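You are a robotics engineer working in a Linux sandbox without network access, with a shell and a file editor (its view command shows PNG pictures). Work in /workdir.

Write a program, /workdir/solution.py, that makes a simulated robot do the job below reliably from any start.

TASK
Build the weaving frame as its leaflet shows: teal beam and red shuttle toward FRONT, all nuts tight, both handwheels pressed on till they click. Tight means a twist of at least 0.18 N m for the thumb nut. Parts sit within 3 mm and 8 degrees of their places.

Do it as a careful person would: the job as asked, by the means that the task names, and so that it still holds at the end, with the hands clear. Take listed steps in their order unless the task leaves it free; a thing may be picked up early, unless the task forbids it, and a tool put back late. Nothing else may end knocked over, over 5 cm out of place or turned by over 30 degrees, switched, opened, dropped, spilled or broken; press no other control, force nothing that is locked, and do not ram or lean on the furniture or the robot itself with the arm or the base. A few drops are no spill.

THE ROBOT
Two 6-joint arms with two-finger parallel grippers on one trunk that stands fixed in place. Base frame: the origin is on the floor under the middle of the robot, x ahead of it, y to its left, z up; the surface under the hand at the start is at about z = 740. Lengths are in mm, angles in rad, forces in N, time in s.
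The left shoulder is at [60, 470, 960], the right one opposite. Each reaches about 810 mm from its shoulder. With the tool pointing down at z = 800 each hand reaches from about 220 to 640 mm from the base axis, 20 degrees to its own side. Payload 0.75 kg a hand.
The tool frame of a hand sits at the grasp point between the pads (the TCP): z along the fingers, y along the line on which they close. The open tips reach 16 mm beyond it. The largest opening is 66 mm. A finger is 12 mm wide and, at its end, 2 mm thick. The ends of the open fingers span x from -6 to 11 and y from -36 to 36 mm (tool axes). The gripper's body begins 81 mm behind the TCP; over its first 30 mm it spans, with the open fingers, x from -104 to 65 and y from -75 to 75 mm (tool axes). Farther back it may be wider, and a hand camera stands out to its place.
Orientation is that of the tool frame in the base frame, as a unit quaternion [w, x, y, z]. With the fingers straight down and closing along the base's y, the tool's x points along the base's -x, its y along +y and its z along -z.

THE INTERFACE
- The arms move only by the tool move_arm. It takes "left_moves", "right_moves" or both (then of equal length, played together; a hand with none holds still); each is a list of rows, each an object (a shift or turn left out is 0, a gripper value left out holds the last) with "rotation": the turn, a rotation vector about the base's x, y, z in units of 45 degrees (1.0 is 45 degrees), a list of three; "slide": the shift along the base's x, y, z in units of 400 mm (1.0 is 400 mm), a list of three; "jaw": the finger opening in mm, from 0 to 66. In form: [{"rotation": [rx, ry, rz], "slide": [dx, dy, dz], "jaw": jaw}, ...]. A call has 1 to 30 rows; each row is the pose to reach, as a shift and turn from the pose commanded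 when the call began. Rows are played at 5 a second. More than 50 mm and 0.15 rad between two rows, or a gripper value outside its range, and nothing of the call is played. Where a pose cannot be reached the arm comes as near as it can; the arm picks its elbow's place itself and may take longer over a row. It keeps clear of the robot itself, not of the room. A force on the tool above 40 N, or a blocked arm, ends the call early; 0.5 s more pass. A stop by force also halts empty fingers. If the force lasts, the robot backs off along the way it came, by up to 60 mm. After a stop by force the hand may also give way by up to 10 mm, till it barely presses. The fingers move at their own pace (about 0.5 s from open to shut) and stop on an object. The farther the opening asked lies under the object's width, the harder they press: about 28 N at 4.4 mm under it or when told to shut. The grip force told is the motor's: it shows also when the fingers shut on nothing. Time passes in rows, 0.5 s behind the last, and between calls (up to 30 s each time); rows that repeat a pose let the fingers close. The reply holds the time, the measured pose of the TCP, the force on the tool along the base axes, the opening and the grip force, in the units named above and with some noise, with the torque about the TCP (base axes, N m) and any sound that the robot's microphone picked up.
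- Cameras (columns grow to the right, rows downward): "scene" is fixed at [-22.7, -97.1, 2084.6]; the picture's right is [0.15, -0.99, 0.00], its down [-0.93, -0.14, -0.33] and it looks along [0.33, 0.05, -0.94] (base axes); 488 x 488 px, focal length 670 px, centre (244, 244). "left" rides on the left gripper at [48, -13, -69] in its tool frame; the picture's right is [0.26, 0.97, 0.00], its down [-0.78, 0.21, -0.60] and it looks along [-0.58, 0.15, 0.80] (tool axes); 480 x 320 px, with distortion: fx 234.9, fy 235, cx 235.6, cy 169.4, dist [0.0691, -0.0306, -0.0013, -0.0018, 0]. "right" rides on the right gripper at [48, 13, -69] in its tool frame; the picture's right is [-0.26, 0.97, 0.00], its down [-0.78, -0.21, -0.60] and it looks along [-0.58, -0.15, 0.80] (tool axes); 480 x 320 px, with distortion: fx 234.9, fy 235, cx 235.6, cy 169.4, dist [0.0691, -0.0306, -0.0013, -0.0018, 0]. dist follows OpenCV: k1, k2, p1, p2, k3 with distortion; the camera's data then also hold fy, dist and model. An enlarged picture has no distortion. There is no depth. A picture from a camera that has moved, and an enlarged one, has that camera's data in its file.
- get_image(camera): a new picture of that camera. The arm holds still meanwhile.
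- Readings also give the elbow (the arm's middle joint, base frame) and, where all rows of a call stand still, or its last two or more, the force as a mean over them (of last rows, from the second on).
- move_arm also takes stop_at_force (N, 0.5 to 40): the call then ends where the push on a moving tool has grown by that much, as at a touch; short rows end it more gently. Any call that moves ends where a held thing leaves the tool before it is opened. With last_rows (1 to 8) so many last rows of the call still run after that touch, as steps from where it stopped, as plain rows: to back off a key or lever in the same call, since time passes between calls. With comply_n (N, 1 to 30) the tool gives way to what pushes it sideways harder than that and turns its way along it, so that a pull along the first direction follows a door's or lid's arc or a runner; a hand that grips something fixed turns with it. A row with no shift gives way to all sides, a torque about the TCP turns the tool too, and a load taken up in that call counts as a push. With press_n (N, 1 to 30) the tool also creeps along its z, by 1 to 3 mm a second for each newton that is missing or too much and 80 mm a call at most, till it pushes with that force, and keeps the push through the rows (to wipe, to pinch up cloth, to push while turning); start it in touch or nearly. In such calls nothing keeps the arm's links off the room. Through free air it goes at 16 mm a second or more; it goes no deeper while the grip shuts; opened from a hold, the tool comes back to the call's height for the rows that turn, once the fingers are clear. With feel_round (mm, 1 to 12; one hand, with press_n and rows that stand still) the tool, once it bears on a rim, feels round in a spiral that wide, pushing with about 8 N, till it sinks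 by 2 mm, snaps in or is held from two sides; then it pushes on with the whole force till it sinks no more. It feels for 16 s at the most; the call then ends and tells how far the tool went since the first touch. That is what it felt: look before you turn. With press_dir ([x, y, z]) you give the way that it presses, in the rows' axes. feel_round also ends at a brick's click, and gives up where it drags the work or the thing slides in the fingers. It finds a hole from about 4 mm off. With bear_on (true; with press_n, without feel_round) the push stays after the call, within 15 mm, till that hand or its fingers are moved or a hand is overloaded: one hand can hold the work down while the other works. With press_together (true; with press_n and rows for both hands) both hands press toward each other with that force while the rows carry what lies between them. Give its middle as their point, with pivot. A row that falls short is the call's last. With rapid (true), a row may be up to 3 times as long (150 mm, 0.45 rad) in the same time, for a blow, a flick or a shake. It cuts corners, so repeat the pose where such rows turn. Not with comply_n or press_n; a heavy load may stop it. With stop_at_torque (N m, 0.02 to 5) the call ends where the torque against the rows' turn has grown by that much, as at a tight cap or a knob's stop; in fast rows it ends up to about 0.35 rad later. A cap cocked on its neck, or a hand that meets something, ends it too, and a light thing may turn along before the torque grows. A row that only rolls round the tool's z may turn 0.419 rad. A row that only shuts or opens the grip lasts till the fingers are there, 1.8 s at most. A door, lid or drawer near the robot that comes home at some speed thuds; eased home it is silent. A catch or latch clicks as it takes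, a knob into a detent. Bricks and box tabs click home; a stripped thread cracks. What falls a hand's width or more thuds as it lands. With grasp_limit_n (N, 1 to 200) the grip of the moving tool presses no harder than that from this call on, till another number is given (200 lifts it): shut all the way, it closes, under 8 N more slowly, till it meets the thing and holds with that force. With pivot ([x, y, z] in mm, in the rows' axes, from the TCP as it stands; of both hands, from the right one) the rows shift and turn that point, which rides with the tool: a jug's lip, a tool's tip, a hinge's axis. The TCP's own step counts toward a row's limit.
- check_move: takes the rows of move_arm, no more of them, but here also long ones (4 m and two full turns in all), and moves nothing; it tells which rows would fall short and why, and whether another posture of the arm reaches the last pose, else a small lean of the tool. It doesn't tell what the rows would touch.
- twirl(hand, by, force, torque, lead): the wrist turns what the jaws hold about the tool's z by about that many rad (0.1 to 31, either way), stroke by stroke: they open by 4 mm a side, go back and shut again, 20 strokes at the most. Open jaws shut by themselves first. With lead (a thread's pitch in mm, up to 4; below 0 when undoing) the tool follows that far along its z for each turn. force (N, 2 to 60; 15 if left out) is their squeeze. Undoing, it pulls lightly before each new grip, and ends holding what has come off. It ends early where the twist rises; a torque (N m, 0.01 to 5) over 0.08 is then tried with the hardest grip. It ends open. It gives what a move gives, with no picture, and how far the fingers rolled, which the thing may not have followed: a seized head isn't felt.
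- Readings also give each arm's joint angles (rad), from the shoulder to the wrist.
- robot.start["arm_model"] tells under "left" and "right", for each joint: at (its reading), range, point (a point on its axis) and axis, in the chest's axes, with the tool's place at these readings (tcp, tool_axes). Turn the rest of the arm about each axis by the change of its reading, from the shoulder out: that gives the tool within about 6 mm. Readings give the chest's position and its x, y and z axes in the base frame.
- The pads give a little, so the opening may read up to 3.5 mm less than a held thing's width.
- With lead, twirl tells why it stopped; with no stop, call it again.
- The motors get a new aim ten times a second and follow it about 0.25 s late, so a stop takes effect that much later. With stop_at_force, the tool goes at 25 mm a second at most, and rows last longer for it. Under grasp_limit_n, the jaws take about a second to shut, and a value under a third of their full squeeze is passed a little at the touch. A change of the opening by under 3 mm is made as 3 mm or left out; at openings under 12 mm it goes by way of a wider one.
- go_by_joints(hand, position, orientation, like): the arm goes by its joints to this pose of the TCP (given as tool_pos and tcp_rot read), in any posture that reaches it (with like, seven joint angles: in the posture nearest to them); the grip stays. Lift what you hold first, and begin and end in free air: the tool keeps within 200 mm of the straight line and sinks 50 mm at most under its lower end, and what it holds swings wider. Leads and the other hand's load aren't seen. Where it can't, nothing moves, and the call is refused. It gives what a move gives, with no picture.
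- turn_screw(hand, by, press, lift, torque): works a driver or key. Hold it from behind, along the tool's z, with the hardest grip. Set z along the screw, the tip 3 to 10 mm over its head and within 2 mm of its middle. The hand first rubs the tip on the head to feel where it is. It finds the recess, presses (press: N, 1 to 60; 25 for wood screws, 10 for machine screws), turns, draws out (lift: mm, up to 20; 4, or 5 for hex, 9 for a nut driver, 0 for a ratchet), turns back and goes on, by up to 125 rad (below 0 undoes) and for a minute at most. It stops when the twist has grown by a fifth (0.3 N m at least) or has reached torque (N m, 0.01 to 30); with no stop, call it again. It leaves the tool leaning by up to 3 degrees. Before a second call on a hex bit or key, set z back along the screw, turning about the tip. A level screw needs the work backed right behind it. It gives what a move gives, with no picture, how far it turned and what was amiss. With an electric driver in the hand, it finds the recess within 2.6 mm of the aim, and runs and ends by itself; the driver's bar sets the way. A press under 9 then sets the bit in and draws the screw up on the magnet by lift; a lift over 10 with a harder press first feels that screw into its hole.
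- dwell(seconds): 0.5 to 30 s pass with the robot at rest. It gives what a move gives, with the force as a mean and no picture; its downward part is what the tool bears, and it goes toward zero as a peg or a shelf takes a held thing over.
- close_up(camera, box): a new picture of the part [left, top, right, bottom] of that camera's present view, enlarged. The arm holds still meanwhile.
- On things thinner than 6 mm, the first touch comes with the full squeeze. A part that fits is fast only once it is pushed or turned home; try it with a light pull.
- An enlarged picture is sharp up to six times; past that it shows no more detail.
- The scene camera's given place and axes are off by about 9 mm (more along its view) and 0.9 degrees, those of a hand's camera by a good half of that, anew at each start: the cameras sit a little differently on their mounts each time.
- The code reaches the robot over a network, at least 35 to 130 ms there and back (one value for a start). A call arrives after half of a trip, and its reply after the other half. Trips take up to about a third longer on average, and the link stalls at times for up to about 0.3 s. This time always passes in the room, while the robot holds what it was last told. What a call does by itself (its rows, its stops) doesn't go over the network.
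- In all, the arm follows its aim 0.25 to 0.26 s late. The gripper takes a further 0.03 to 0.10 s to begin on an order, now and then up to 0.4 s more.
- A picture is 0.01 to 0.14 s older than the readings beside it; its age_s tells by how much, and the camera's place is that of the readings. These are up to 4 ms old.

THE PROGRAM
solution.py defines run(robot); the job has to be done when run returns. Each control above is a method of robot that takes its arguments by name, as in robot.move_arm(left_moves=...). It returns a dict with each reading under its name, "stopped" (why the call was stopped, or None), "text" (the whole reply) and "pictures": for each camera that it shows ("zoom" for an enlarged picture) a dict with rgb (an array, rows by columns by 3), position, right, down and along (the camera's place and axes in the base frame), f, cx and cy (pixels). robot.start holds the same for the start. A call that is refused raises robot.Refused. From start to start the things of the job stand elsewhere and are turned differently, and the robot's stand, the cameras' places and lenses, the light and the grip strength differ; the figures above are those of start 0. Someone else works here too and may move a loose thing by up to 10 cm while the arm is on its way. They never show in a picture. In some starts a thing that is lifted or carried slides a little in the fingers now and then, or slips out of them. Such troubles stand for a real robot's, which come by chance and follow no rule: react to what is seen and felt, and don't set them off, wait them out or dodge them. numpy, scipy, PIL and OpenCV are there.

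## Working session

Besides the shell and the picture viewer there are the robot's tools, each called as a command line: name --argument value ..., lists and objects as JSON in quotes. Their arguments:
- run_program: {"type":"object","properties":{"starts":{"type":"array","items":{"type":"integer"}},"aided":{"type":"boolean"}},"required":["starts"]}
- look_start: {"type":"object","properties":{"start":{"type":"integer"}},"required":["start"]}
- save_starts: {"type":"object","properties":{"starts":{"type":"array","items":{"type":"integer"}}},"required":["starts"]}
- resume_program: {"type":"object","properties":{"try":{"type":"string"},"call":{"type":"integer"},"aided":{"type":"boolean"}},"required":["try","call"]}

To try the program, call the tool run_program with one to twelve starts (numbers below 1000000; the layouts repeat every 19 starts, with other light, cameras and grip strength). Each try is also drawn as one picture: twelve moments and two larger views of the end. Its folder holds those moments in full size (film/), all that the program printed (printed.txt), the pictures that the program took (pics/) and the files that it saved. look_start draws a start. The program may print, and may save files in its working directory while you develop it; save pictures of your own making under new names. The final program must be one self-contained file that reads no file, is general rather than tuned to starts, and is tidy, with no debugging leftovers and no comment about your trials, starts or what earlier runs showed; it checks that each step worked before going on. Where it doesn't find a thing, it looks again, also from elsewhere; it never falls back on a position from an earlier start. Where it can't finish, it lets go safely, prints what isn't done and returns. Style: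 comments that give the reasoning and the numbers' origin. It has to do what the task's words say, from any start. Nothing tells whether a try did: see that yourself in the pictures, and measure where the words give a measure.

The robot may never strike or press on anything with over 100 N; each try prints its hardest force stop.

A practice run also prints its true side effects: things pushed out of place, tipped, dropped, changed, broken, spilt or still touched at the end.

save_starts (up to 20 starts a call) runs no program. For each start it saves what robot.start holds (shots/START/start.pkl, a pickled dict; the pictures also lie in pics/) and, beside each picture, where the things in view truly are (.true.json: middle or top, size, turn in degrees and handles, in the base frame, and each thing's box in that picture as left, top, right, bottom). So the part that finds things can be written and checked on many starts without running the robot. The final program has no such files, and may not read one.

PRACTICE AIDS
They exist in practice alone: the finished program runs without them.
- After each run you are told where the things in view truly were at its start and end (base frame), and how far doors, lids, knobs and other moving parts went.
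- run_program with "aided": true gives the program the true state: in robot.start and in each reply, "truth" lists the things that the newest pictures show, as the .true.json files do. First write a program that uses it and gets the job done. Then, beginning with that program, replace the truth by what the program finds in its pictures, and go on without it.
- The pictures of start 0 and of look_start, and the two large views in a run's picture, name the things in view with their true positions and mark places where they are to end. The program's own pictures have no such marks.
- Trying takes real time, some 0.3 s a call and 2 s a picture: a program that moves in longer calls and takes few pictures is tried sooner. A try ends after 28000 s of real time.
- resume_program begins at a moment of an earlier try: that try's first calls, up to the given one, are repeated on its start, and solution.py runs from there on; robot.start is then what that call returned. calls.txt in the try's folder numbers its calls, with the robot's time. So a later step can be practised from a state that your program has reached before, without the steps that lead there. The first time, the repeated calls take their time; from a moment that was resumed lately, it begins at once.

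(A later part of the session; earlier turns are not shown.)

```bash
cd /workdir/dev; awk '{c=substr($1,2)+0} c>=868 && c<=968' ../runs/062_start98/log.txt | grep -E "stroke|measure base|measure nut|steer" | sed 's/  */ /g' | cut -c1-150 | tail -62
```

```text
[875 1298s 3153] steer [ 1.36 0.72 0.56 11.5 -12.55 2.23] [ 4.52 -8.49 13.78 -0.2 -4.36 -2.32] [-1.3 -1.81 0.68]
[878 1303s 3156] steer [ -2.01 -3.18 -9.74 -14.09 10.33 -4.27] [ 3.88 -8.43 -1. -2.1 -2.4 -0.4 ] [0.38 0.7 1.7 ]
[879 1303s 3157] steer [-0.64 -0.8 -5.89 -3.32 3.42 -4.08] [ 4.03 -5.93 -5.14 -1.96 1.29 2.45] [0.59 0.1 1.01]
[880 1304s 3158] steer [-0.19 -0.19 -1.6 0.51 0.53 -3.96] [ 4.04 -6.95 -5.17 -1.88 2.1 5.16] [-0.51 -1.61 2.19]
[881 1305s 3158] steer [ 0.67 1.2 1.72 7.52 -3.41 2.4 ] [ 3.93 -10.52 -5.48 -1.22 -1. 1.29] [-1.89 -4.01 0.57]
[883 1307s 3161] steer [ 0.03 -0.03 -4.96 -3.76 1.8 -3.51] [ 3.1 -8.45 -8.06 -2.86 -2.4 -5.4 ] [0.28 1.3 1.41]
[884 1308s 3161] steer [ 0.86 0.92 -4.79 1.72 -0.32 -4.2 ] [ 2.29 -7.3 -10.06 -1.66 -6.18 -3.44] [-0.91 0.19 0.99]
[885 1309s 3162] steer [ 1.95 2.92 1.59 12.81 -7.51 -3.96] [ 2.51 -14.66 -8.42 -2.34 -16.79 -0.12] [-2.5 -5.11 1.77]
[886 1310s 3162] steer [-0.68 -0.93 1.71 -5.87 3.81 1.02] [ 3.02 -14.98 -8.13 -3.31 -6.61 -1.59] [-0.3 1.2 0. ]
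[890 1314s 3171] measure nut 1 tries 3 0.7 [-0.38 0.29 -0.06 2.56 -1.12 0.02]
[892 1320s 3182] measure base 12 tries 0 0.82 [ 1.54 0.3 0.02 -0.26 0.09 -6.59]
[892 1320s 3183] measure nut 1 tries 0 0.81 [ 0.05 -0.32 -0.2 0.74 1.48 -0.01]
[893 1322s 3185] steer [ 0.06 -0.28 -2. -0.13 -1.19 0.26] [ 4.4 -5.5 -1. -4.34 -2.4 6.46] [ 1.29 -0.3 0.81]
[894 1322s 3186] steer [-0.16 -0.77 -2. -0.54 -0.82 0.71] [ 4.19 -6.12 -0.82 -4.87 0.77 5.86] [1.09 0.4 0.91]
[895 1323s 3187] steer [-0.4 0.02 -2. 1.71 0.75 1.93] [ 4.28 -5.09 -4.44 -2.88 6.11 3.23] [-0.62 0.09 1.9 ]
[896 1324s 3188] steer [-0.57 1.14 -1.56 7.34 4.09 2.24] [ 3.09 -2.56 -6.3 5.06 4.37 -3.57] [0.58 1.4 1.61]
[897 1325s 3189] steer [ 0.48 0.93 -1.91 7.39 -1.02 4.65] [ 2.92 -3.75 -7.09 3.99 2.64 -7.16] [-0.92 0.39 1.79]
[898 1326s 3191] steer [ 0.23 -0.86 -2. -0.38 -0.29 -0.07] [ 3. -2.12 -7.43 0.36 6.47 -3.8 ] [-0.01 1.7 0.4 ]
[900 1326s 3195] measure base 12 tries 0 0.78 [ 0.41 -0.1 0.02 -0.28 0.05 -4.02]
[900 1326s 3195] measure nut 1 tries 1 0.74 [ 0.12 -0.28 -0.02 0.59 1.65 -0.01]
[905 1340s 3246] measure base 13 tries 0 0.88 [-0.31 -0.34 0.06 -0.16 0.03 0.5 ]
[905 1340s 3246] measure nut 1 tries 2 0.72 [-0.51 -0.54 -0.06 0.33 -0.4 0.01]
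[905 1340s 3246] steer [-3.11 -0.09 3.75 16.57 9.22 0.1 ] [ 3.69 -13.37 -7.11 -2.87 9.23 -9.64] [ 0.6 1.1 -0.29]
[906 1341s 3247] steer [ -1.04 -0.01 1.09 16.93 1.65 -10.17] [ 2.9 -29.95 -5.99 -0.16 8.31 -1.73] [ 1.7 3.21 -1.68]
[910 1351s 3296] stroke 3.24 2.69 0 0.07 [-1.3 -1.11 0.79] 24.7
[913 1356s 3302] measure base 13 tries 0 0.84 [ -3.15 -2.1 0.04 -0.04 -0.11 -10.3 ]
[913 1356s 3302] measure nut 1 tries 0 0.78 [-0.47 -0.1 -0.34 0.21 -0.66 0. ]
[913 1356s 3302] steer [-5.91 -1.43 -2.96 18.48 6.54 0.1 ] [ 0.88 -24.81 -2.79 -4.72 2.23 -4.07] [ 1.1 2.91 -1.38]
[914 1357s 3302] steer [-3.9 -1.1 -2.53 21.97 -3.02 -4.13] [ 0.47 -4.76 -1.37 4.52 5.49 -5.19] [0.78 1.5 1.91]
[918 1368s 3343] stroke 2.05 2.69 0 0.05 [ 0.07 -1.91 4.9 ] 24.7
[921 1372s 3348] measure base 13 tries 0 0.8 [-1.44 -1.99 0.03 0.17 -0.02 11.8 ]
[921 1372s 3348] measure nut 1 tries 0 0.76 [-0.01 -0.17 0.01 -0.01 -0.44 -0. ]
[922 1374s 3349] steer [-0.76 -1.74 -3.06 -5.28 -0.98 -1.59] [ 5.51 -30.42 -1. 2.98 -2.4 -6. ] [ 3.29 4.11 -0.76]
[923 1374s 3349] steer [-0.91 -1.41 0.2 -4.68 0.32 -2.04] [ 5.45 -7.5 -5.11 3.77 9.76 -4.86] [0.89 0.3 1.31]
[927 1385s 3388] stroke 1.2 2.69 0 0.06 [1.49 0. 1.21] 24.8
[930 1389s 3394] measure base 13 tries 0 0.8 [-1.38 -1.06 -0.09 0.22 -0.13 6.76]
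[930 1389s 3394] measure nut 1 tries 0 0.76 [ 0.01 -0.08 -0.4 0.05 -0.49 -0. ]
[930 1389s 3394] steer [-0.7 2.32 3. 15.49 -1.99 0.06] [ 6.5 -9.11 -16.54 0.72 8.17 -9.85] [-0.2 -0.4 0.7]
[934 1401s 3444] stroke -0.07 2.68 0 0.09 [ 0.2 0.9 -0.1] 25.2
[937 1405s 3450] measure base 13 tries 0 0.84 [-2.38 -1.02 -0.08 0.01 -0.18 -7.04]
[937 1405s 3450] measure nut 1 tries 0 0.79 [-0.19 0.04 -0.55 0.2 -0.54 0. ]
[937 1405s 3450] steer [-2.99 1.2 -2.28 10.74 6.19 0.04] [ 1.4 -21.66 -20.4 -1.29 6.37 -14.37] [ 1.31 2.61 -1.88]
[938 1406s 3451] steer [-2.71 0.22 -2.25 11.6 4.53 -8.18] [ 0.24 -6.72 -15.53 9.97 1.87 -13.36] [-0.6 -1.1 0.69]
[939 1407s 3452] steer [-0.97 -1.93 -1.98 1.49 -2.77 -5.11] [ -0.14 -2.95 -16.15 6.12 9.03 -9.11] [-0.71 -0. 0.89]
[940 1408s 3452] steer [ 0.57 0.93 0.09 15.64 -11.69 -5.83] [ 0.35 -3.88 -16.46 5.18 1.99 -3.81] [-1.8 -2.91 0.88]
[944 1418s 3501] stroke -0.62 2.69 0 0.05 [-0.72 -1.21 2.79] 24.7
[947 1422s 3506] measure base 13 tries 0 0.77 [-0.45 0.02 -0.09 0.08 -0.07 2.58]
[947 1422s 3506] measure nut 1 tries 1 0.74 [ 0.08 0.02 -0.72 -0.01 -0.33 -0. ]
[947 1422s 3506] steer [-3.07 1.42 1.53 16.18 -1.97 0.07] [ 3.93 -10.33 -14.1 1.93 7.15 -9.74] [-0.89 -0.6 -0.51]
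[948 1424s 3507] steer [-1.67 0.13 1.94 11.99 -7.39 -8.27] [ 3.02 -11.69 -13.42 6.99 9.76 -5.15] [0.1 1. 0.1]
[949 1424s 3507] steer [-1.56 0.17 2.06 12.52 -8.08 -7.38] [ 3.01 -12.11 -13.17 12.53 11.53 -3.28] [0.79 1.1 0.61]
[950 1425s 3508] steer [ 1.08 0.26 1.4 13.02 -20.54 -0.91] [ 2.99 -30.76 -12.47 5.8 7.4 -1.06] [ 1. 2.51 -1.69]
[951 1426s 3508] steer [ 1.09 0.27 1.17 12.63 -20.31 -0.92] [ 2.99 -30.07 -12.79 2.76 4.9 1.2 ] [ 1.2 3.11 -1.38]
[955 1436s 3553] stroke -1.33 2.69 0 0.1 [ 0.2 -0.1 0.5] 24.7
[958 1441s 3560] measure base 13 tries 0 0.76 [-1.59 -0.61 -0.01 -0.04 -0.1 4.01]
[958 1441s 3560] measure nut 1 tries 0 0.76 [ 0.07 -0.05 -0.59 0.08 -0.55 0. ]
[958 1441s 3560] steer [-3.65 0.45 -2.05 10.26 0.23 0.03] [ 3.03 -21.59 -18.38 4.9 11.64 -13.56] [ 1.8 3.51 -1.08]
[959 1442s 3561] steer [ -1.03 -0.64 -1.81 8.02 -12.24 -7.32] [ 2.39 -6.2 -15.99 4.13 9.21 -6.55] [-0.61 0.1 0.8 ]
[960 1442s 3561] steer [ -0.82 -0.59 -1.69 8.61 -13.04 -6.49] [ 2.23 -3.27 -15.85 5.96 9.94 -3.42] [-0.61 -0.51 1.99]
[963 1447s 3579] stroke -1.92 -1.58 1 -0.28 [-0.81 -1.01 1.69] 24.8
[965 1448s 3581] measure base 13 tries 0 0.8 [ 0.1 -1.23 -0.08 0.27 0.06 -2.7 ]
[965 1448s 3581] measure nut 1 tries 3 0.7 [ 0.29 0.66 0.19 -0.37 -0.16 -0. ]
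```

```bash
cd /workdir/runs; for s in 90 91 94 96 97 99; do echo "== $s"; grep -E "stroke|measure base|measure nut|TROUBLE|frame 0|>>|MOVE|lowered" 062_start$s/log.txt | grep -B7 -A1 -m1 "not on its stud" | sed 's/  */ /g' | cut -c1-118; done
```

```text
== 90
[822 1200s 3146] measure nut 1 tries 0 0.77 [-0.18 -0.34 -0.15 0.56 -0.02 0. ]
[828 1213s 3196] stroke 5.19 2.69 0 0.07 [-6.41 -6.6 -4.79] 24.4
[831 1217s 3202] measure base 13 tries 0 0.74 [-0.65 -0.81 -0.04 0.12 -0.35 -9.96]
[831 1217s 3202] measure nut 1 tries 2 0.72 [-0.19 -0.03 -0. -0.08 -0.03 -0. ]
[837 1230s 3254] stroke 4.33 2.69 0 0.04 [2.58 2.74 7.3 ] 25.1
[840 1234s 3264] measure base 13 tries 0 0.36 [ -2.21 -0.85 0.15 -0.12 -0.09 -11.21]
[840 1234s 3264] measure nut 1 tries 4 0.48 [ 1.19 -3.46 9.57 -0.04 0.51 -0. ]
[840 1234s 3264] TROUBLE a nut is not on its stud 
[849 1254s 3281] frame 0.87 [ -2.23 -3.42 -0.08 -0.84 -2.22 -38.01]
== 91
[750 1140s 3073] measure base 12 tries 0 0.78 [-0.44 -0.77 0.08 0.08 0.05 -2.36]
[750 1140s 3073] measure nut 1 tries 2 0.72 [ 0.28 -0.13 0.21 -0.23 -0.89 0. ]
[758 1147s 3094] lowered 6.29 of 6.5 owed 2.58 [-0.44 -0.11 -6.29 -6.51 4.8 0.66] [-0.8 1.7 0.4]
[759 1147s 3095] measure base 12 tries 0 0.7 [0.01 0.21 0.03 0.01 0.22 4.22]
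[759 1147s 3095] measure nut 1 tries 3 0.7 [0.32 0.15 0.05 0.02 0.99 0. ]
[764 1160s 3144] measure base 13 tries 0 0.2 [-0.43 1.35 0.06 -0.07 -0.11 14.78]
[764 1160s 3144] measure nut 1 tries 4 0.26 [ 1.29 1.01 0.22 -0.4 0.58 0.01]
[764 1160s 3144] TROUBLE a nut is not on its stud 
[771 1169s 3155] frame 0.87 [-3.06 5.5 -0.05 2.04 -2.26 34.75]
== 94
[514 724s 1545] measure nut 1 tries 0 0.78 [-0.08 -0.16 0.09 0.16 0.2 0. ]
[522 738s 1604] stroke 2.46 2.69 0 0.09 [ 1.11 -0.8 -2.3 ] 24.6
[525 742s 1611] measure base 10 tries 0 0.84 [ 1.32 2.75 0.02 0.04 0.01 -12.43]
[525 742s 1611] measure nut 1 tries 0 0.76 [-0. 0.01 0.04 -0.19 0.27 0. ]
[533 756s 1668] stroke 1.63 2.69 0 0.09 [-0.6 0.1 6.7] 24.6
[536 760s 1680] measure base 10 tries 0 -0.05 [-2.22 2.64 0.03 -0.04 -0.07 1.9 ]
[536 760s 1680] measure nut 1 tries 4 0.08 [ 0.15 0.36 0.28 -0.16 0.03 -0. ]
[536 760s 1680] TROUBLE a nut is not on its stud 
[543 773s 1700] frame 0.86 [ -0.82 9.86 1.21 7.12 12.13 -46.35]
== 96
[668 1072s 2431] measure base 11 tries 0 0.78 [-0.57 0.48 0.07 -0.45 0.62 2.46]
[668 1072s 2431] measure nut 1 tries 0 0.87 [ 0.08 -0.22 0.38 1.62 1.27 0. ]
[682 1084s 2466] lowered 6.5 of 6.5 owed 7.01 [-1.13 -0.13 -6.5 12.8 -5.19 -2.28] [-4.22 -4.67 8.21]
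[683 1084s 2467] measure base 11 tries 0 0.8 [ 0.45 0.29 0.05 -0.41 0.58 8.06]
[683 1084s 2468] measure nut 1 tries 0 0.86 [-0.61 -0.24 0.21 1.44 -0.53 -0. ]
[688 1098s 2524] measure base 12 tries 0 0.04 [-0.57 -1.19 0.03 -0. 0.04 -4.88]
[688 1098s 2524] measure nut 1 tries 4 0.18 [-0.67 -1.8 0.21 0.67 -0.29 0. ]
[688 1098s 2524] TROUBLE a nut is not on its stud 
[694 1106s 2543] frame 0.91 [ -4.28 -2.32 0.14 0.35 -4.96 -46.25]
== 97
[889 1340s 3291] measure base 12 tries 0 0.66 [ 0.11 -0.37 -0.13 -0.04 -0.67 -5.8 ]
[889 1340s 3291] measure nut 1 tries 3 0.71 [ 0.36 -0.02 0.46 0.88 1.76 0. ]
[903 1352s 3322] lowered 5.33 of 6.5 owed 7.6 [ -1.02 -0.98 -5.33 -4.73 -16.22 -6.74] [-0.94 2.82 2. ]
[904 1352s 3323] measure base 12 tries 0 0.64 [ 0.54 -0. 0.12 0.12 0.37 4.58]
[904 1352s 3323] measure nut 1 tries 4 0.68 [ 0.35 0.15 0.13 -0.76 0.63 0.01]
[909 1365s 3373] measure base 13 tries 0 0.38 [ 0.46 -0.1 -0.08 0.04 0.04 16.79]
[909 1365s 3373] measure nut 1 tries 4 0.49 [-0.75 3.11 6.52 -0.72 -0.16 0.02]
[909 1365s 3373] TROUBLE a nut is not on its stud 
[916 1375s 3386] frame 0.9 [ 2.08 5.28 -0.39 0.36 0.08 43.44]
== 99
[773 1224s 3345] measure nut 1 tries 4 0.67 [ 0.02 -0.01 0.01 0.04 0.15 -0. ]
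[778 1236s 3391] stroke 1.64 2.69 0 0.06 [-0.93 -1.99 1. ] 24.8
[781 1241s 3397] measure base 13 tries 0 0.44 [ 0.1 -0.36 0.08 -0.14 0.33 -4.69]
[781 1241s 3397] measure nut 1 tries 4 0.66 [ 0.06 0. 0.05 -0.34 0.09 0. ]
[785 1253s 3448] stroke 0.83 2.68 0 0.09 [-0.82 -1.39 -0. ] 25.1
[788 1257s 3454] measure base 13 tries 0 0.43 [ -0.57 -1.68 0.11 -0.08 0.23 -14.79]
[788 1257s 3454] measure nut 1 tries 4 0.67 [-0.12 -0.06 -0.12 -0.24 -0.11 0. ]
[788 1257s 3454] TROUBLE a nut is not on its stud 
[794 1264s 3460] frame 0.6 [ -0.69 -4.01 -0.82 -5.53 -0.41 -15.19]
```

```bash
cd /workdir; cat src/i_bench.py; cat src/c_kinematics.py | sed -n 55,124p
```

```text
# ======================================================================================
# The bench: what is known of the room, getting about in it, and looking at things.
# ======================================================================================

DOWN = spin(EY, np.pi)  # the tool pointing down, its camera on the robot's side
REST = np.array([0.7, -0.62, 2.2, 0.0, 1.56, 0.7])  # folded beside the mat, hand high
MAT_OVER_FLOOR = 749.0  # the table's 740 and the mat's 9; the calibration refines it


class Bench:
    def __init__(self, robot):
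        self.robot = robot
        self.arms = [Arm(robot, name) for name in ("left", "right")]
        self.arms[0].other, self.arms[1].other = self.arms[::-1]
        self.fixtures = [Thing(name, SHAPES[name], pose()) for name in ("mat", "table")]
        self.parts = [Thing(name, SHAPES[name]) for name, kind in KINDS.items()
                      for _ in range(kind[0])]
        self.base, self.surveyed = self.parts[0], False
        self.failures = 0  # each one changes what is tried next

    @property
    def things(self):
        return self.fixtures + [part for part in self.parts if part.T is not None]

    def heights(self, without=(), more=()):
        placed = [(t.shape, t.T) for t in self.things
                  if t.holder is None and t not in without and t.name != "table"]
        if any(part.T is None for part in self.parts):  # then keep over the tallest of them
            placed.append((Shape([box(both(260), both(430), (0, 95), "wood")]), pose()))
        return Heights(self.arms[0].model.stand(), placed + list(more))

    def route(self, arm, goal):
        """Joint knots to the goal that keep clear, by way of raised poses if need be."""
        points, heights = arm.outline(), self.heights()

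        def raised(q, lift):
            T = arm.model.tool(q)
            inward = unit((arm.model.stand() @ links(arm.side, q)[0] - T)[:3, 3] * (1, 1, 0))
            poses = np.array([pose(EZ * lift + inward * pull) @ T for pull in (0, 20, 50, 90)])
            able = np.flatnonzero(arm.reaches(poses) > 0)
            return [arm.model.joints(poses[able[0]])] if lift and len(able) else []

        lifts = sorted(itertools.product((0, 25, 50, 90, 140), repeat=2), key=sum)
        for margin, (first, last) in itertools.product((12.0, 6.0), lifts):
            knots = [arm.q] + raised(arm.q, first) + raised(goal, last) + [goal]
            path = np.concatenate([np.linspace(a, b, 2 + int(np.abs(b - a).max() / 0.015))
                                   for a, b in zip(knots, knots[1:])])
            poses, spare = arm.model.tool(path), arm.spare(path)
            # The ends may be tighter than the way between them, and straight up is always out.
            gone, left = gap(poses[0], poses), gap(poses, poses[-1])
            starting, ending = (np.linalg.norm(way[:, :3], axis=1) < 2 * margin for way in (gone, left))
            starting |= ((np.linalg.norm(gone[:, :2], axis=1) < margin) & (gone[:, 2] > 0)
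                         & (np.linalg.norm(gone[:, 3:], axis=1) < 3 * DEG))
            if (spare.min() >= min(spare[0] - 0.01, max(spare[-1], -0.04) - 0.01, 0)
                    and heights.clear(poses[~starting & ~ending], points, margin).all()
                    and heights.clear(poses[ending | starting & (first == 0)], points, 0.8).all()):
                hands, arms = arm.off_other(poses, points), arm.off_other_arm(path) - 80
                if all(room.min() >= min(room[0] - 3, 2 * margin) for room in (hands, arms)):
                    return knots[1:]
        raise Trouble(f"no free way for the {arm.name} arm")

    def travel(self, arm, goal, jaw=None, alone=True):
        """Takes an arm to these joint readings through free air. Unless both are to work
        together, the other one first goes to its rest."""
        if alone:
            try:
                self.rest(arm.other)
            except Trouble:  # this one may be in its way
                self.rest(arm)
                self.rest(arm.other)
        knots = self.route(arm, goal)
        arm.bias = pose()
        reply = arm.follow(arm.paced(knots, 36 if arm.load is None else 26), jaw)
        far, turned = size_of(gap(arm.tool, arm.model.tool(goal)))
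        if reply["stopped"] or far > 20 or turned > 6:
            log('travel', arm.q - goal)  #DEV
            raise Trouble(f"the {arm.name} arm was held up on its way")

    def rest(self, arm):
        if np.abs(arm.q - REST).max() > 0.1:
            self.travel(arm, REST, alone=False)

    def outlooks(self, arm, target, distance):
        """The joint readings and tool poses that show a point ahead of the fingers, with the
        heading and the two leans of each, and how steeply it looks down."""
        mount = arm.model.mount()
        spot = carry(mount, unit(np.array([0, -0.36, 1])) * distance)  # clear of the fingers
        out = unit((target - arm.shoulder) * (1, 1, 0))
        choices = np.array(list(itertools.product(
            range(-180, 180, 15), range(-30, 61, 10), range(-30, 31, 15)))) * DEG
        tilts = Rotation.from_rotvec(choices[:, 1:2] * np.cross(out, EZ) + choices[:, 2:] * out)
        poses = hinge(2, choices[:, 0]) @ DOWN
        poses[:, :3, :3] = tilts.as_matrix() @ poses[:, :3, :3]
        poses[:, :3, 3] = target - poses[:, :3, :3] @ spot
        steepness = -unit(target - (poses @ mount)[:, :3, 3])[:, 2]
        good = (arm.reaches(poses) > 0.02) & (steepness > 0.45)
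        return arm.model.joints(poses)[good], poses[good], choices[good], steepness[good]

    def viewpoints(self, arm, target, distance, heading=None, lean=(0, 0)):
        """Joint readings that show a point, best first."""
        q, poses, choices, steepness = self.outlooks(arm, target, distance)
        cost = np.linalg.norm(choices[:, 1:] - np.array(lean) * DEG, axis=1) + 3 * (1 - steepness)
        cost += (0.15 * np.abs(q - arm.q).max(1) if heading is None
                 else 0.7 * np.abs(wrap(choices[:, 0] - heading * DEG)))
        good = np.argsort(cost)[:120]
        return q[good[self.heights().clear(poses[good], arm.outline(), 12.0)]]

    def view_of(self, arm, target, distance, heading=None, lean=(0, 0)):
        """Goes and looks at a point. Returns None if this arm cannot get it in view."""
        for farther in (1.0, 1.25, 1.6):
            goals = self.viewpoints(arm, np.array(target, float), distance * farther, heading, lean)
            if len(goals):
                self.travel(arm, goals[0], WIDEST if arm.load is None else None)
                return arm.look()
        return None

    def calibrate(self, arm):
        """Finds the camera's seat and the arm's errors. Returns views of its half of the mat."""
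        side = arm.side
        # The first view takes in a corner of the mat, which tells the bold squares apart.
        corner, distance = np.array([-120, side * 290.0, 0]), 290 - 25 * (self.failures % 4)
        self.travel(arm, self.viewpoints(arm, corner, distance, (0, 25, -25)[self.failures % 3])[0])
        shots = []
        for opening in (22.0, 42.0, WIDEST):
            arm.grip(opening)
            shots.append((arm.shoot(), arm.opening))
        arm.model.first_mount, agrees = find_mount(side, shots)
        log('mount', arm.name, gap(nominal_mount(side), arm.model.first_mount) * [1, 1, 1, 1e3, 1e3, 1e3], agrees)  #DEV
        if not arm.look(shots[-1][0]).placed:
            for distance, heading in ((220, 0), (200, 30), (240, -30), (170, 0)):
                view = self.view_of(arm, (-125, side * 305, 0), distance, side * heading)
                if view is not None and view.placed:
                    break
            else:
                raise Trouble(f"the {arm.name} hand's camera does not make out the mat's grid")
        # Headings and leans differ, so that each joint's error shows.
        views = [self.view_of(arm, (x, side * y, 0), 250, side * heading, (ahead, side * aside))
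                 for x, y, heading, ahead, aside in (
                     (-110, 200, 0, 0, 0), (-70, 320, 60, -10, 15), (70, 320, 15, 0, -15),
                     (90, 200, -30, 10, 0), (0, 200, -75, 20, 15), (-120, 50, -30, 10, -15),
                     (60, 30, 0, 20, 0))]
        views = [view for view in views if view is not None]
        if sum(view.placed for view in views) < 4:
            raise Trouble(f"the {arm.name} hand's views of the mat do not agree")
        return views

    def unfold(self):
        """From wherever they start, both arms go outward, level or rising, to their rests."""
        paths = [arm.paced(arm.straight(arm.model.tool(REST)), 36) for arm in self.arms]
        count = max(len(path) for path in paths)
        rows = {arm.name + "_moves": arm.rows(arm.aims(np.r_[path, [REST] * count][:count])[0], WIDEST)
                for arm, path in zip(self.arms, paths)}
        self.arms[0].note(self.robot.move_arm(**rows))

    def nearest_arms(self, point):
        """The arms, the nearer one first; but one with a load comes last."""
        return sorted(self.arms, key=lambda arm: (arm.load is not None, np.linalg.norm(arm.shoulder - point)))

    def look_at(self, point, distance, heading=None):
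        for arm in self.nearest_arms(point):
            view = self.view_of(arm, point, distance, heading)
            if view is not None:
                return view
        return None

    def side_views(self, arm, part, T, more=(), shunned=()):
        """The joint readings and tool poses from which an arm's camera sees the face of a long
        part at pose T, best first, and their costs. more: what else may hide it."""
        half = (part.shape.high - part.shape.low) / 2
        along = np.eye(3)[half.argmax()]
        target, points = carry(T, part.shape.middle), carry(T, SKINS[part.name][::5])
        q, poses = (np.concatenate(v) for v in zip(*[self.outlooks(arm, target, far)[:2]
                                                     for far in (190, 230, 280)]))
        mount = arm.model.mount()
        cameras = (poses @ mount)[:, :3, 3]
        sight = unit(target - cameras)
        cost = (np.linalg.norm(target - cameras, axis=1) / 150 + 0.15 * np.abs(q - arm.q).max(1)
                + 4 * np.linalg.norm(np.abs(sight @ T[:3, :3]) - np.where(along, 0.3, 0.67), axis=1))
        for view in shunned:
            cost += 1.5 * (sight @ unit(target - view.T[:3, 3]) > np.cos(25 * DEG))
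        # Both ends should be in the picture, and clear of the fingers.
        ends = carry(T, part.shape.middle + np.outer(both(0.95), half * along))
        ends = inverse(poses @ mount) @ np.r_[ends.T, [[1, 1]]]
        ends = (ends[:, :3] / ends[:, 2:3]).swapaxes(1, 2).reshape(-1, 3)
        lost = cast([(Thing("fingers", fingers_shape(WIDEST)), inverse(mount))], np.zeros(3), ends)[1] != UNKNOWN
        cost += (lost | (np.abs(ends[:, :2]) > (0.95, 0.66)).any(1)).reshape(-1, 2).sum(1)
        stage = [(t, t.T) for t in self.things if t in self.parts and t is not part and t.holder is None]
        cells = np.rint(6 * sight) @ (400, 20, 1)
        for cell in np.unique(cells):
            camera = cameras[cells == cell].mean(0)
            met = cast(stage + list(more), camera, unit(points - camera))[0]
            cost[cells == cell] += 6 * np.mean(met < np.linalg.norm(points - camera, axis=1) - 4)
        best = np.argsort(cost)[:900]
        best = best[self.heights().clear(poses[best], arm.outline(), 12.0)]
        return q[best], poses[best], cost[best]

    def look_across(self, part, shunned):
        """A view of a long part from the side, by a free hand, and from elsewhere than before."""
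        offers = [(cost[0], arm, q[0]) for arm in self.arms if arm.load is None
                  for q, _, cost in [self.side_views(arm, part, part.T, (), shunned)] if len(q)]
        if not offers:
            return None
        _, arm, q = min(offers, key=lambda offer: offer[0])
        self.travel(arm, q, WIDEST)
        return arm.look()

    def haunts(self, name):
        """The poses at which a part is looked for first."""
        return [pose(place) for place in HOLDERS.get(name, ())]

    def find_all(self, parts, views, near=None):
        """Finds the parts whose places are unknown. While some stay missing, it goes and
        looks at doubtful matches and where the views show least, first round the place where
        they last were. With more views, it is content with weaker matches."""
        spots = np.array(list(itertools.product(range(-180, 181, 30), range(-360, 421, 30), [0.0])))
        wanted = np.ones(len(spots))
        if near is not None:
            wanted += 8 * (np.linalg.norm((spots - near)[:, :2], axis=1) < 130)
        close = np.linalg.norm(spots[:, None] - spots, axis=2) < 75
        views, counted, studied = list(views), 0, []
        caps = [part for part in parts if part.name == "cap" and part.T is None]
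        for round_ in range(18):
            hints = []
            for name in KINDS:
                missing = [part for part in parts if part.name == name and part.T is None]
                if missing and views:
                    hints += search(missing, self.haunts(name), views, self.things, self.arms[0].model.stand(),
                                    max(0.7 - 0.05 * round_, ENOUGH))
            if all(part.T is not None for part in parts):
                # Seen from above only, a cap's height and which way up it lies are in doubt.
                fresh = [cap for cap in caps if all(np.linalg.norm(cap.middle - place) > 25 for place in studied)]
                if not fresh:
                    return
                for cap in fresh:
                    studied.append(cap.middle)
                    first = [view for view in [self.look_across(cap, ())] if view]
                    views += first + [view for view in [self.look_across(cap, first)] if view]
                for cap in fresh:
                    cap.T = None
                continue
            for view in views[counted:]:
                depth, pixels = view.depth(spots), view.project(spots)
                met = cast(view.stage(self.things), view.T[:3, 3], view.rays(pixels))[0]
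                wanted[view.holds(pixels, 15) & (met > depth - 25) & (depth < 380)] *= 0.3
            counted = len(views)
            spot = np.argmax(close @ wanted)
            target = hints[0] if hints and round_ % 2 == 0 else spots[spot]
            wanted[np.linalg.norm(spots - target, axis=1) < 75] *= 0.5
            view = self.look_at(target, 230, (0, 50, -50)[round_ % 3])
            views += [view] * (view is not None)
        raise Trouble("not to be found: " + ", ".join(part.name for part in parts if part.T is None))

    def survey(self):
        """Finds the mat, calibrates both arms and finds all parts, each time from the start."""
        for arm in self.arms:
            self.rest(arm)
        pictures = [reply["pictures"]["scene"] for reply in (self.robot.start, self.robot.get_image(camera="scene"))]
        mat = find_mat(pictures, MAT_OVER_FLOOR)
        log('mat', mat[:3, 3], yaw_of(mat) / DEG)  #DEV
        if mat is None:
            raise Trouble("the mat is not to be found")
        for arm in self.arms:
            arm.model, arm.bias = Calibration(arm.side, inverse(mat)), pose()
        for part in self.parts:
            part.T = None
        self.find_all(self.parts, [view for arm in self.arms for view in self.calibrate(arm)])
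        self.surveyed = True

    Unknown are a zero error for each joint, the sag of three joints under the arm's
    weight, the robot's place by the mat and the camera's seat on the gripper. They are
    fitted anew to all camera poses that have been measured on the mat's grid."""

    SPREAD = np.r_[[0.04] * 6, [0.01] * 3, 30, 30, 4, 0.004, 0.004, 0.04, [0.4] * 3, [0.004] * 3]

    def __init__(self, side, stand):
        self.side, self.first_stand, self.first_mount = side, stand, nominal_mount(side)
        self.values = np.zeros(len(self.SPREAD))
        self.doubt = np.diag(self.SPREAD ** 2)
        self.readings, self.poses, self.weights = [], [], []

    def stand(self, values=None):
        values = self.values if values is None else values
        return nudge(self.first_stand, values[9:15])

    def mount(self, values=None):
        values = self.values if values is None else values
        return nudge(self.first_mount, values[15:])

    def error(self, q, values=None):
        values = self.values if values is None else values
        upper = np.sin(q[..., 1] + 0.2)
        fore = np.sin(q[..., 1] + q[..., 2])
        hand = np.sin(q[..., 1] + q[..., 2] + q[..., 4])
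        error = np.zeros(q.shape) + values[:6]
        error[..., 1] += values[6] * (upper + fore / 2 - 1.2)
        error[..., 2] += values[7] * (fore + hand / 4 - 1.0)
        error[..., 4] += values[8] * hand
        return error

    def tool(self, q, values=None):
        return self.stand(values) @ links(self.side, q + self.error(q, values))[3]

    def camera(self, q, values=None):
        return self.tool(q, values) @ self.mount(values)

    def joints(self, T):
        """The readings at which the tool truly has these poses."""
        true = joints_for(self.side, inverse(self.stand()) @ T)
        return true - self.error(true - self.error(true))

    def slopes(self, q):
        camera = self.camera(q)
        return np.stack([gap(camera, self.camera(q, self.values + step)) / 1e-5
                         for step in np.eye(len(self.values)) * 1e-5], -1)

    def camera_doubt(self, q):
        slopes = self.slopes(q)
        return slopes @ self.doubt @ slopes.T + MODEL_DOUBT

    def learn(self, q, camera, doubt):
        self.readings.append(q)
        self.poses.append(camera)
        self.weights.append(np.linalg.inv(doubt + MODEL_DOUBT))
        q, poses, weights = (np.array(v) for v in (self.readings, self.poses, self.weights))
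        for round_ in range(3):
            miss, slopes = gap(self.camera(q), poses), self.slopes(q)
            # After the first round, poses that disagree with the rest lose their say.
            odd = np.einsum("ni,nij,nj->n", miss, weights, miss) * (round_ > 0)
            weighted = (weights / (1 + odd / 40)[:, None, None]) @ slopes
            information = np.einsum("nia,nib->ab", weighted, slopes) + np.diag(self.SPREAD ** -2)
            push = np.einsum("nia,ni->a", weighted, miss) - self.values / self.SPREAD ** 2
            self.doubt = np.linalg.inv(information)
            self.values = self.values + self.doubt @ push


# What the fitted model leaves over: 0.3 mm and 0.1 degrees.
MODEL_DOUBT = np.diag([0.3 ** 2] * 3 + [0.0015 ** 2] * 3)
```

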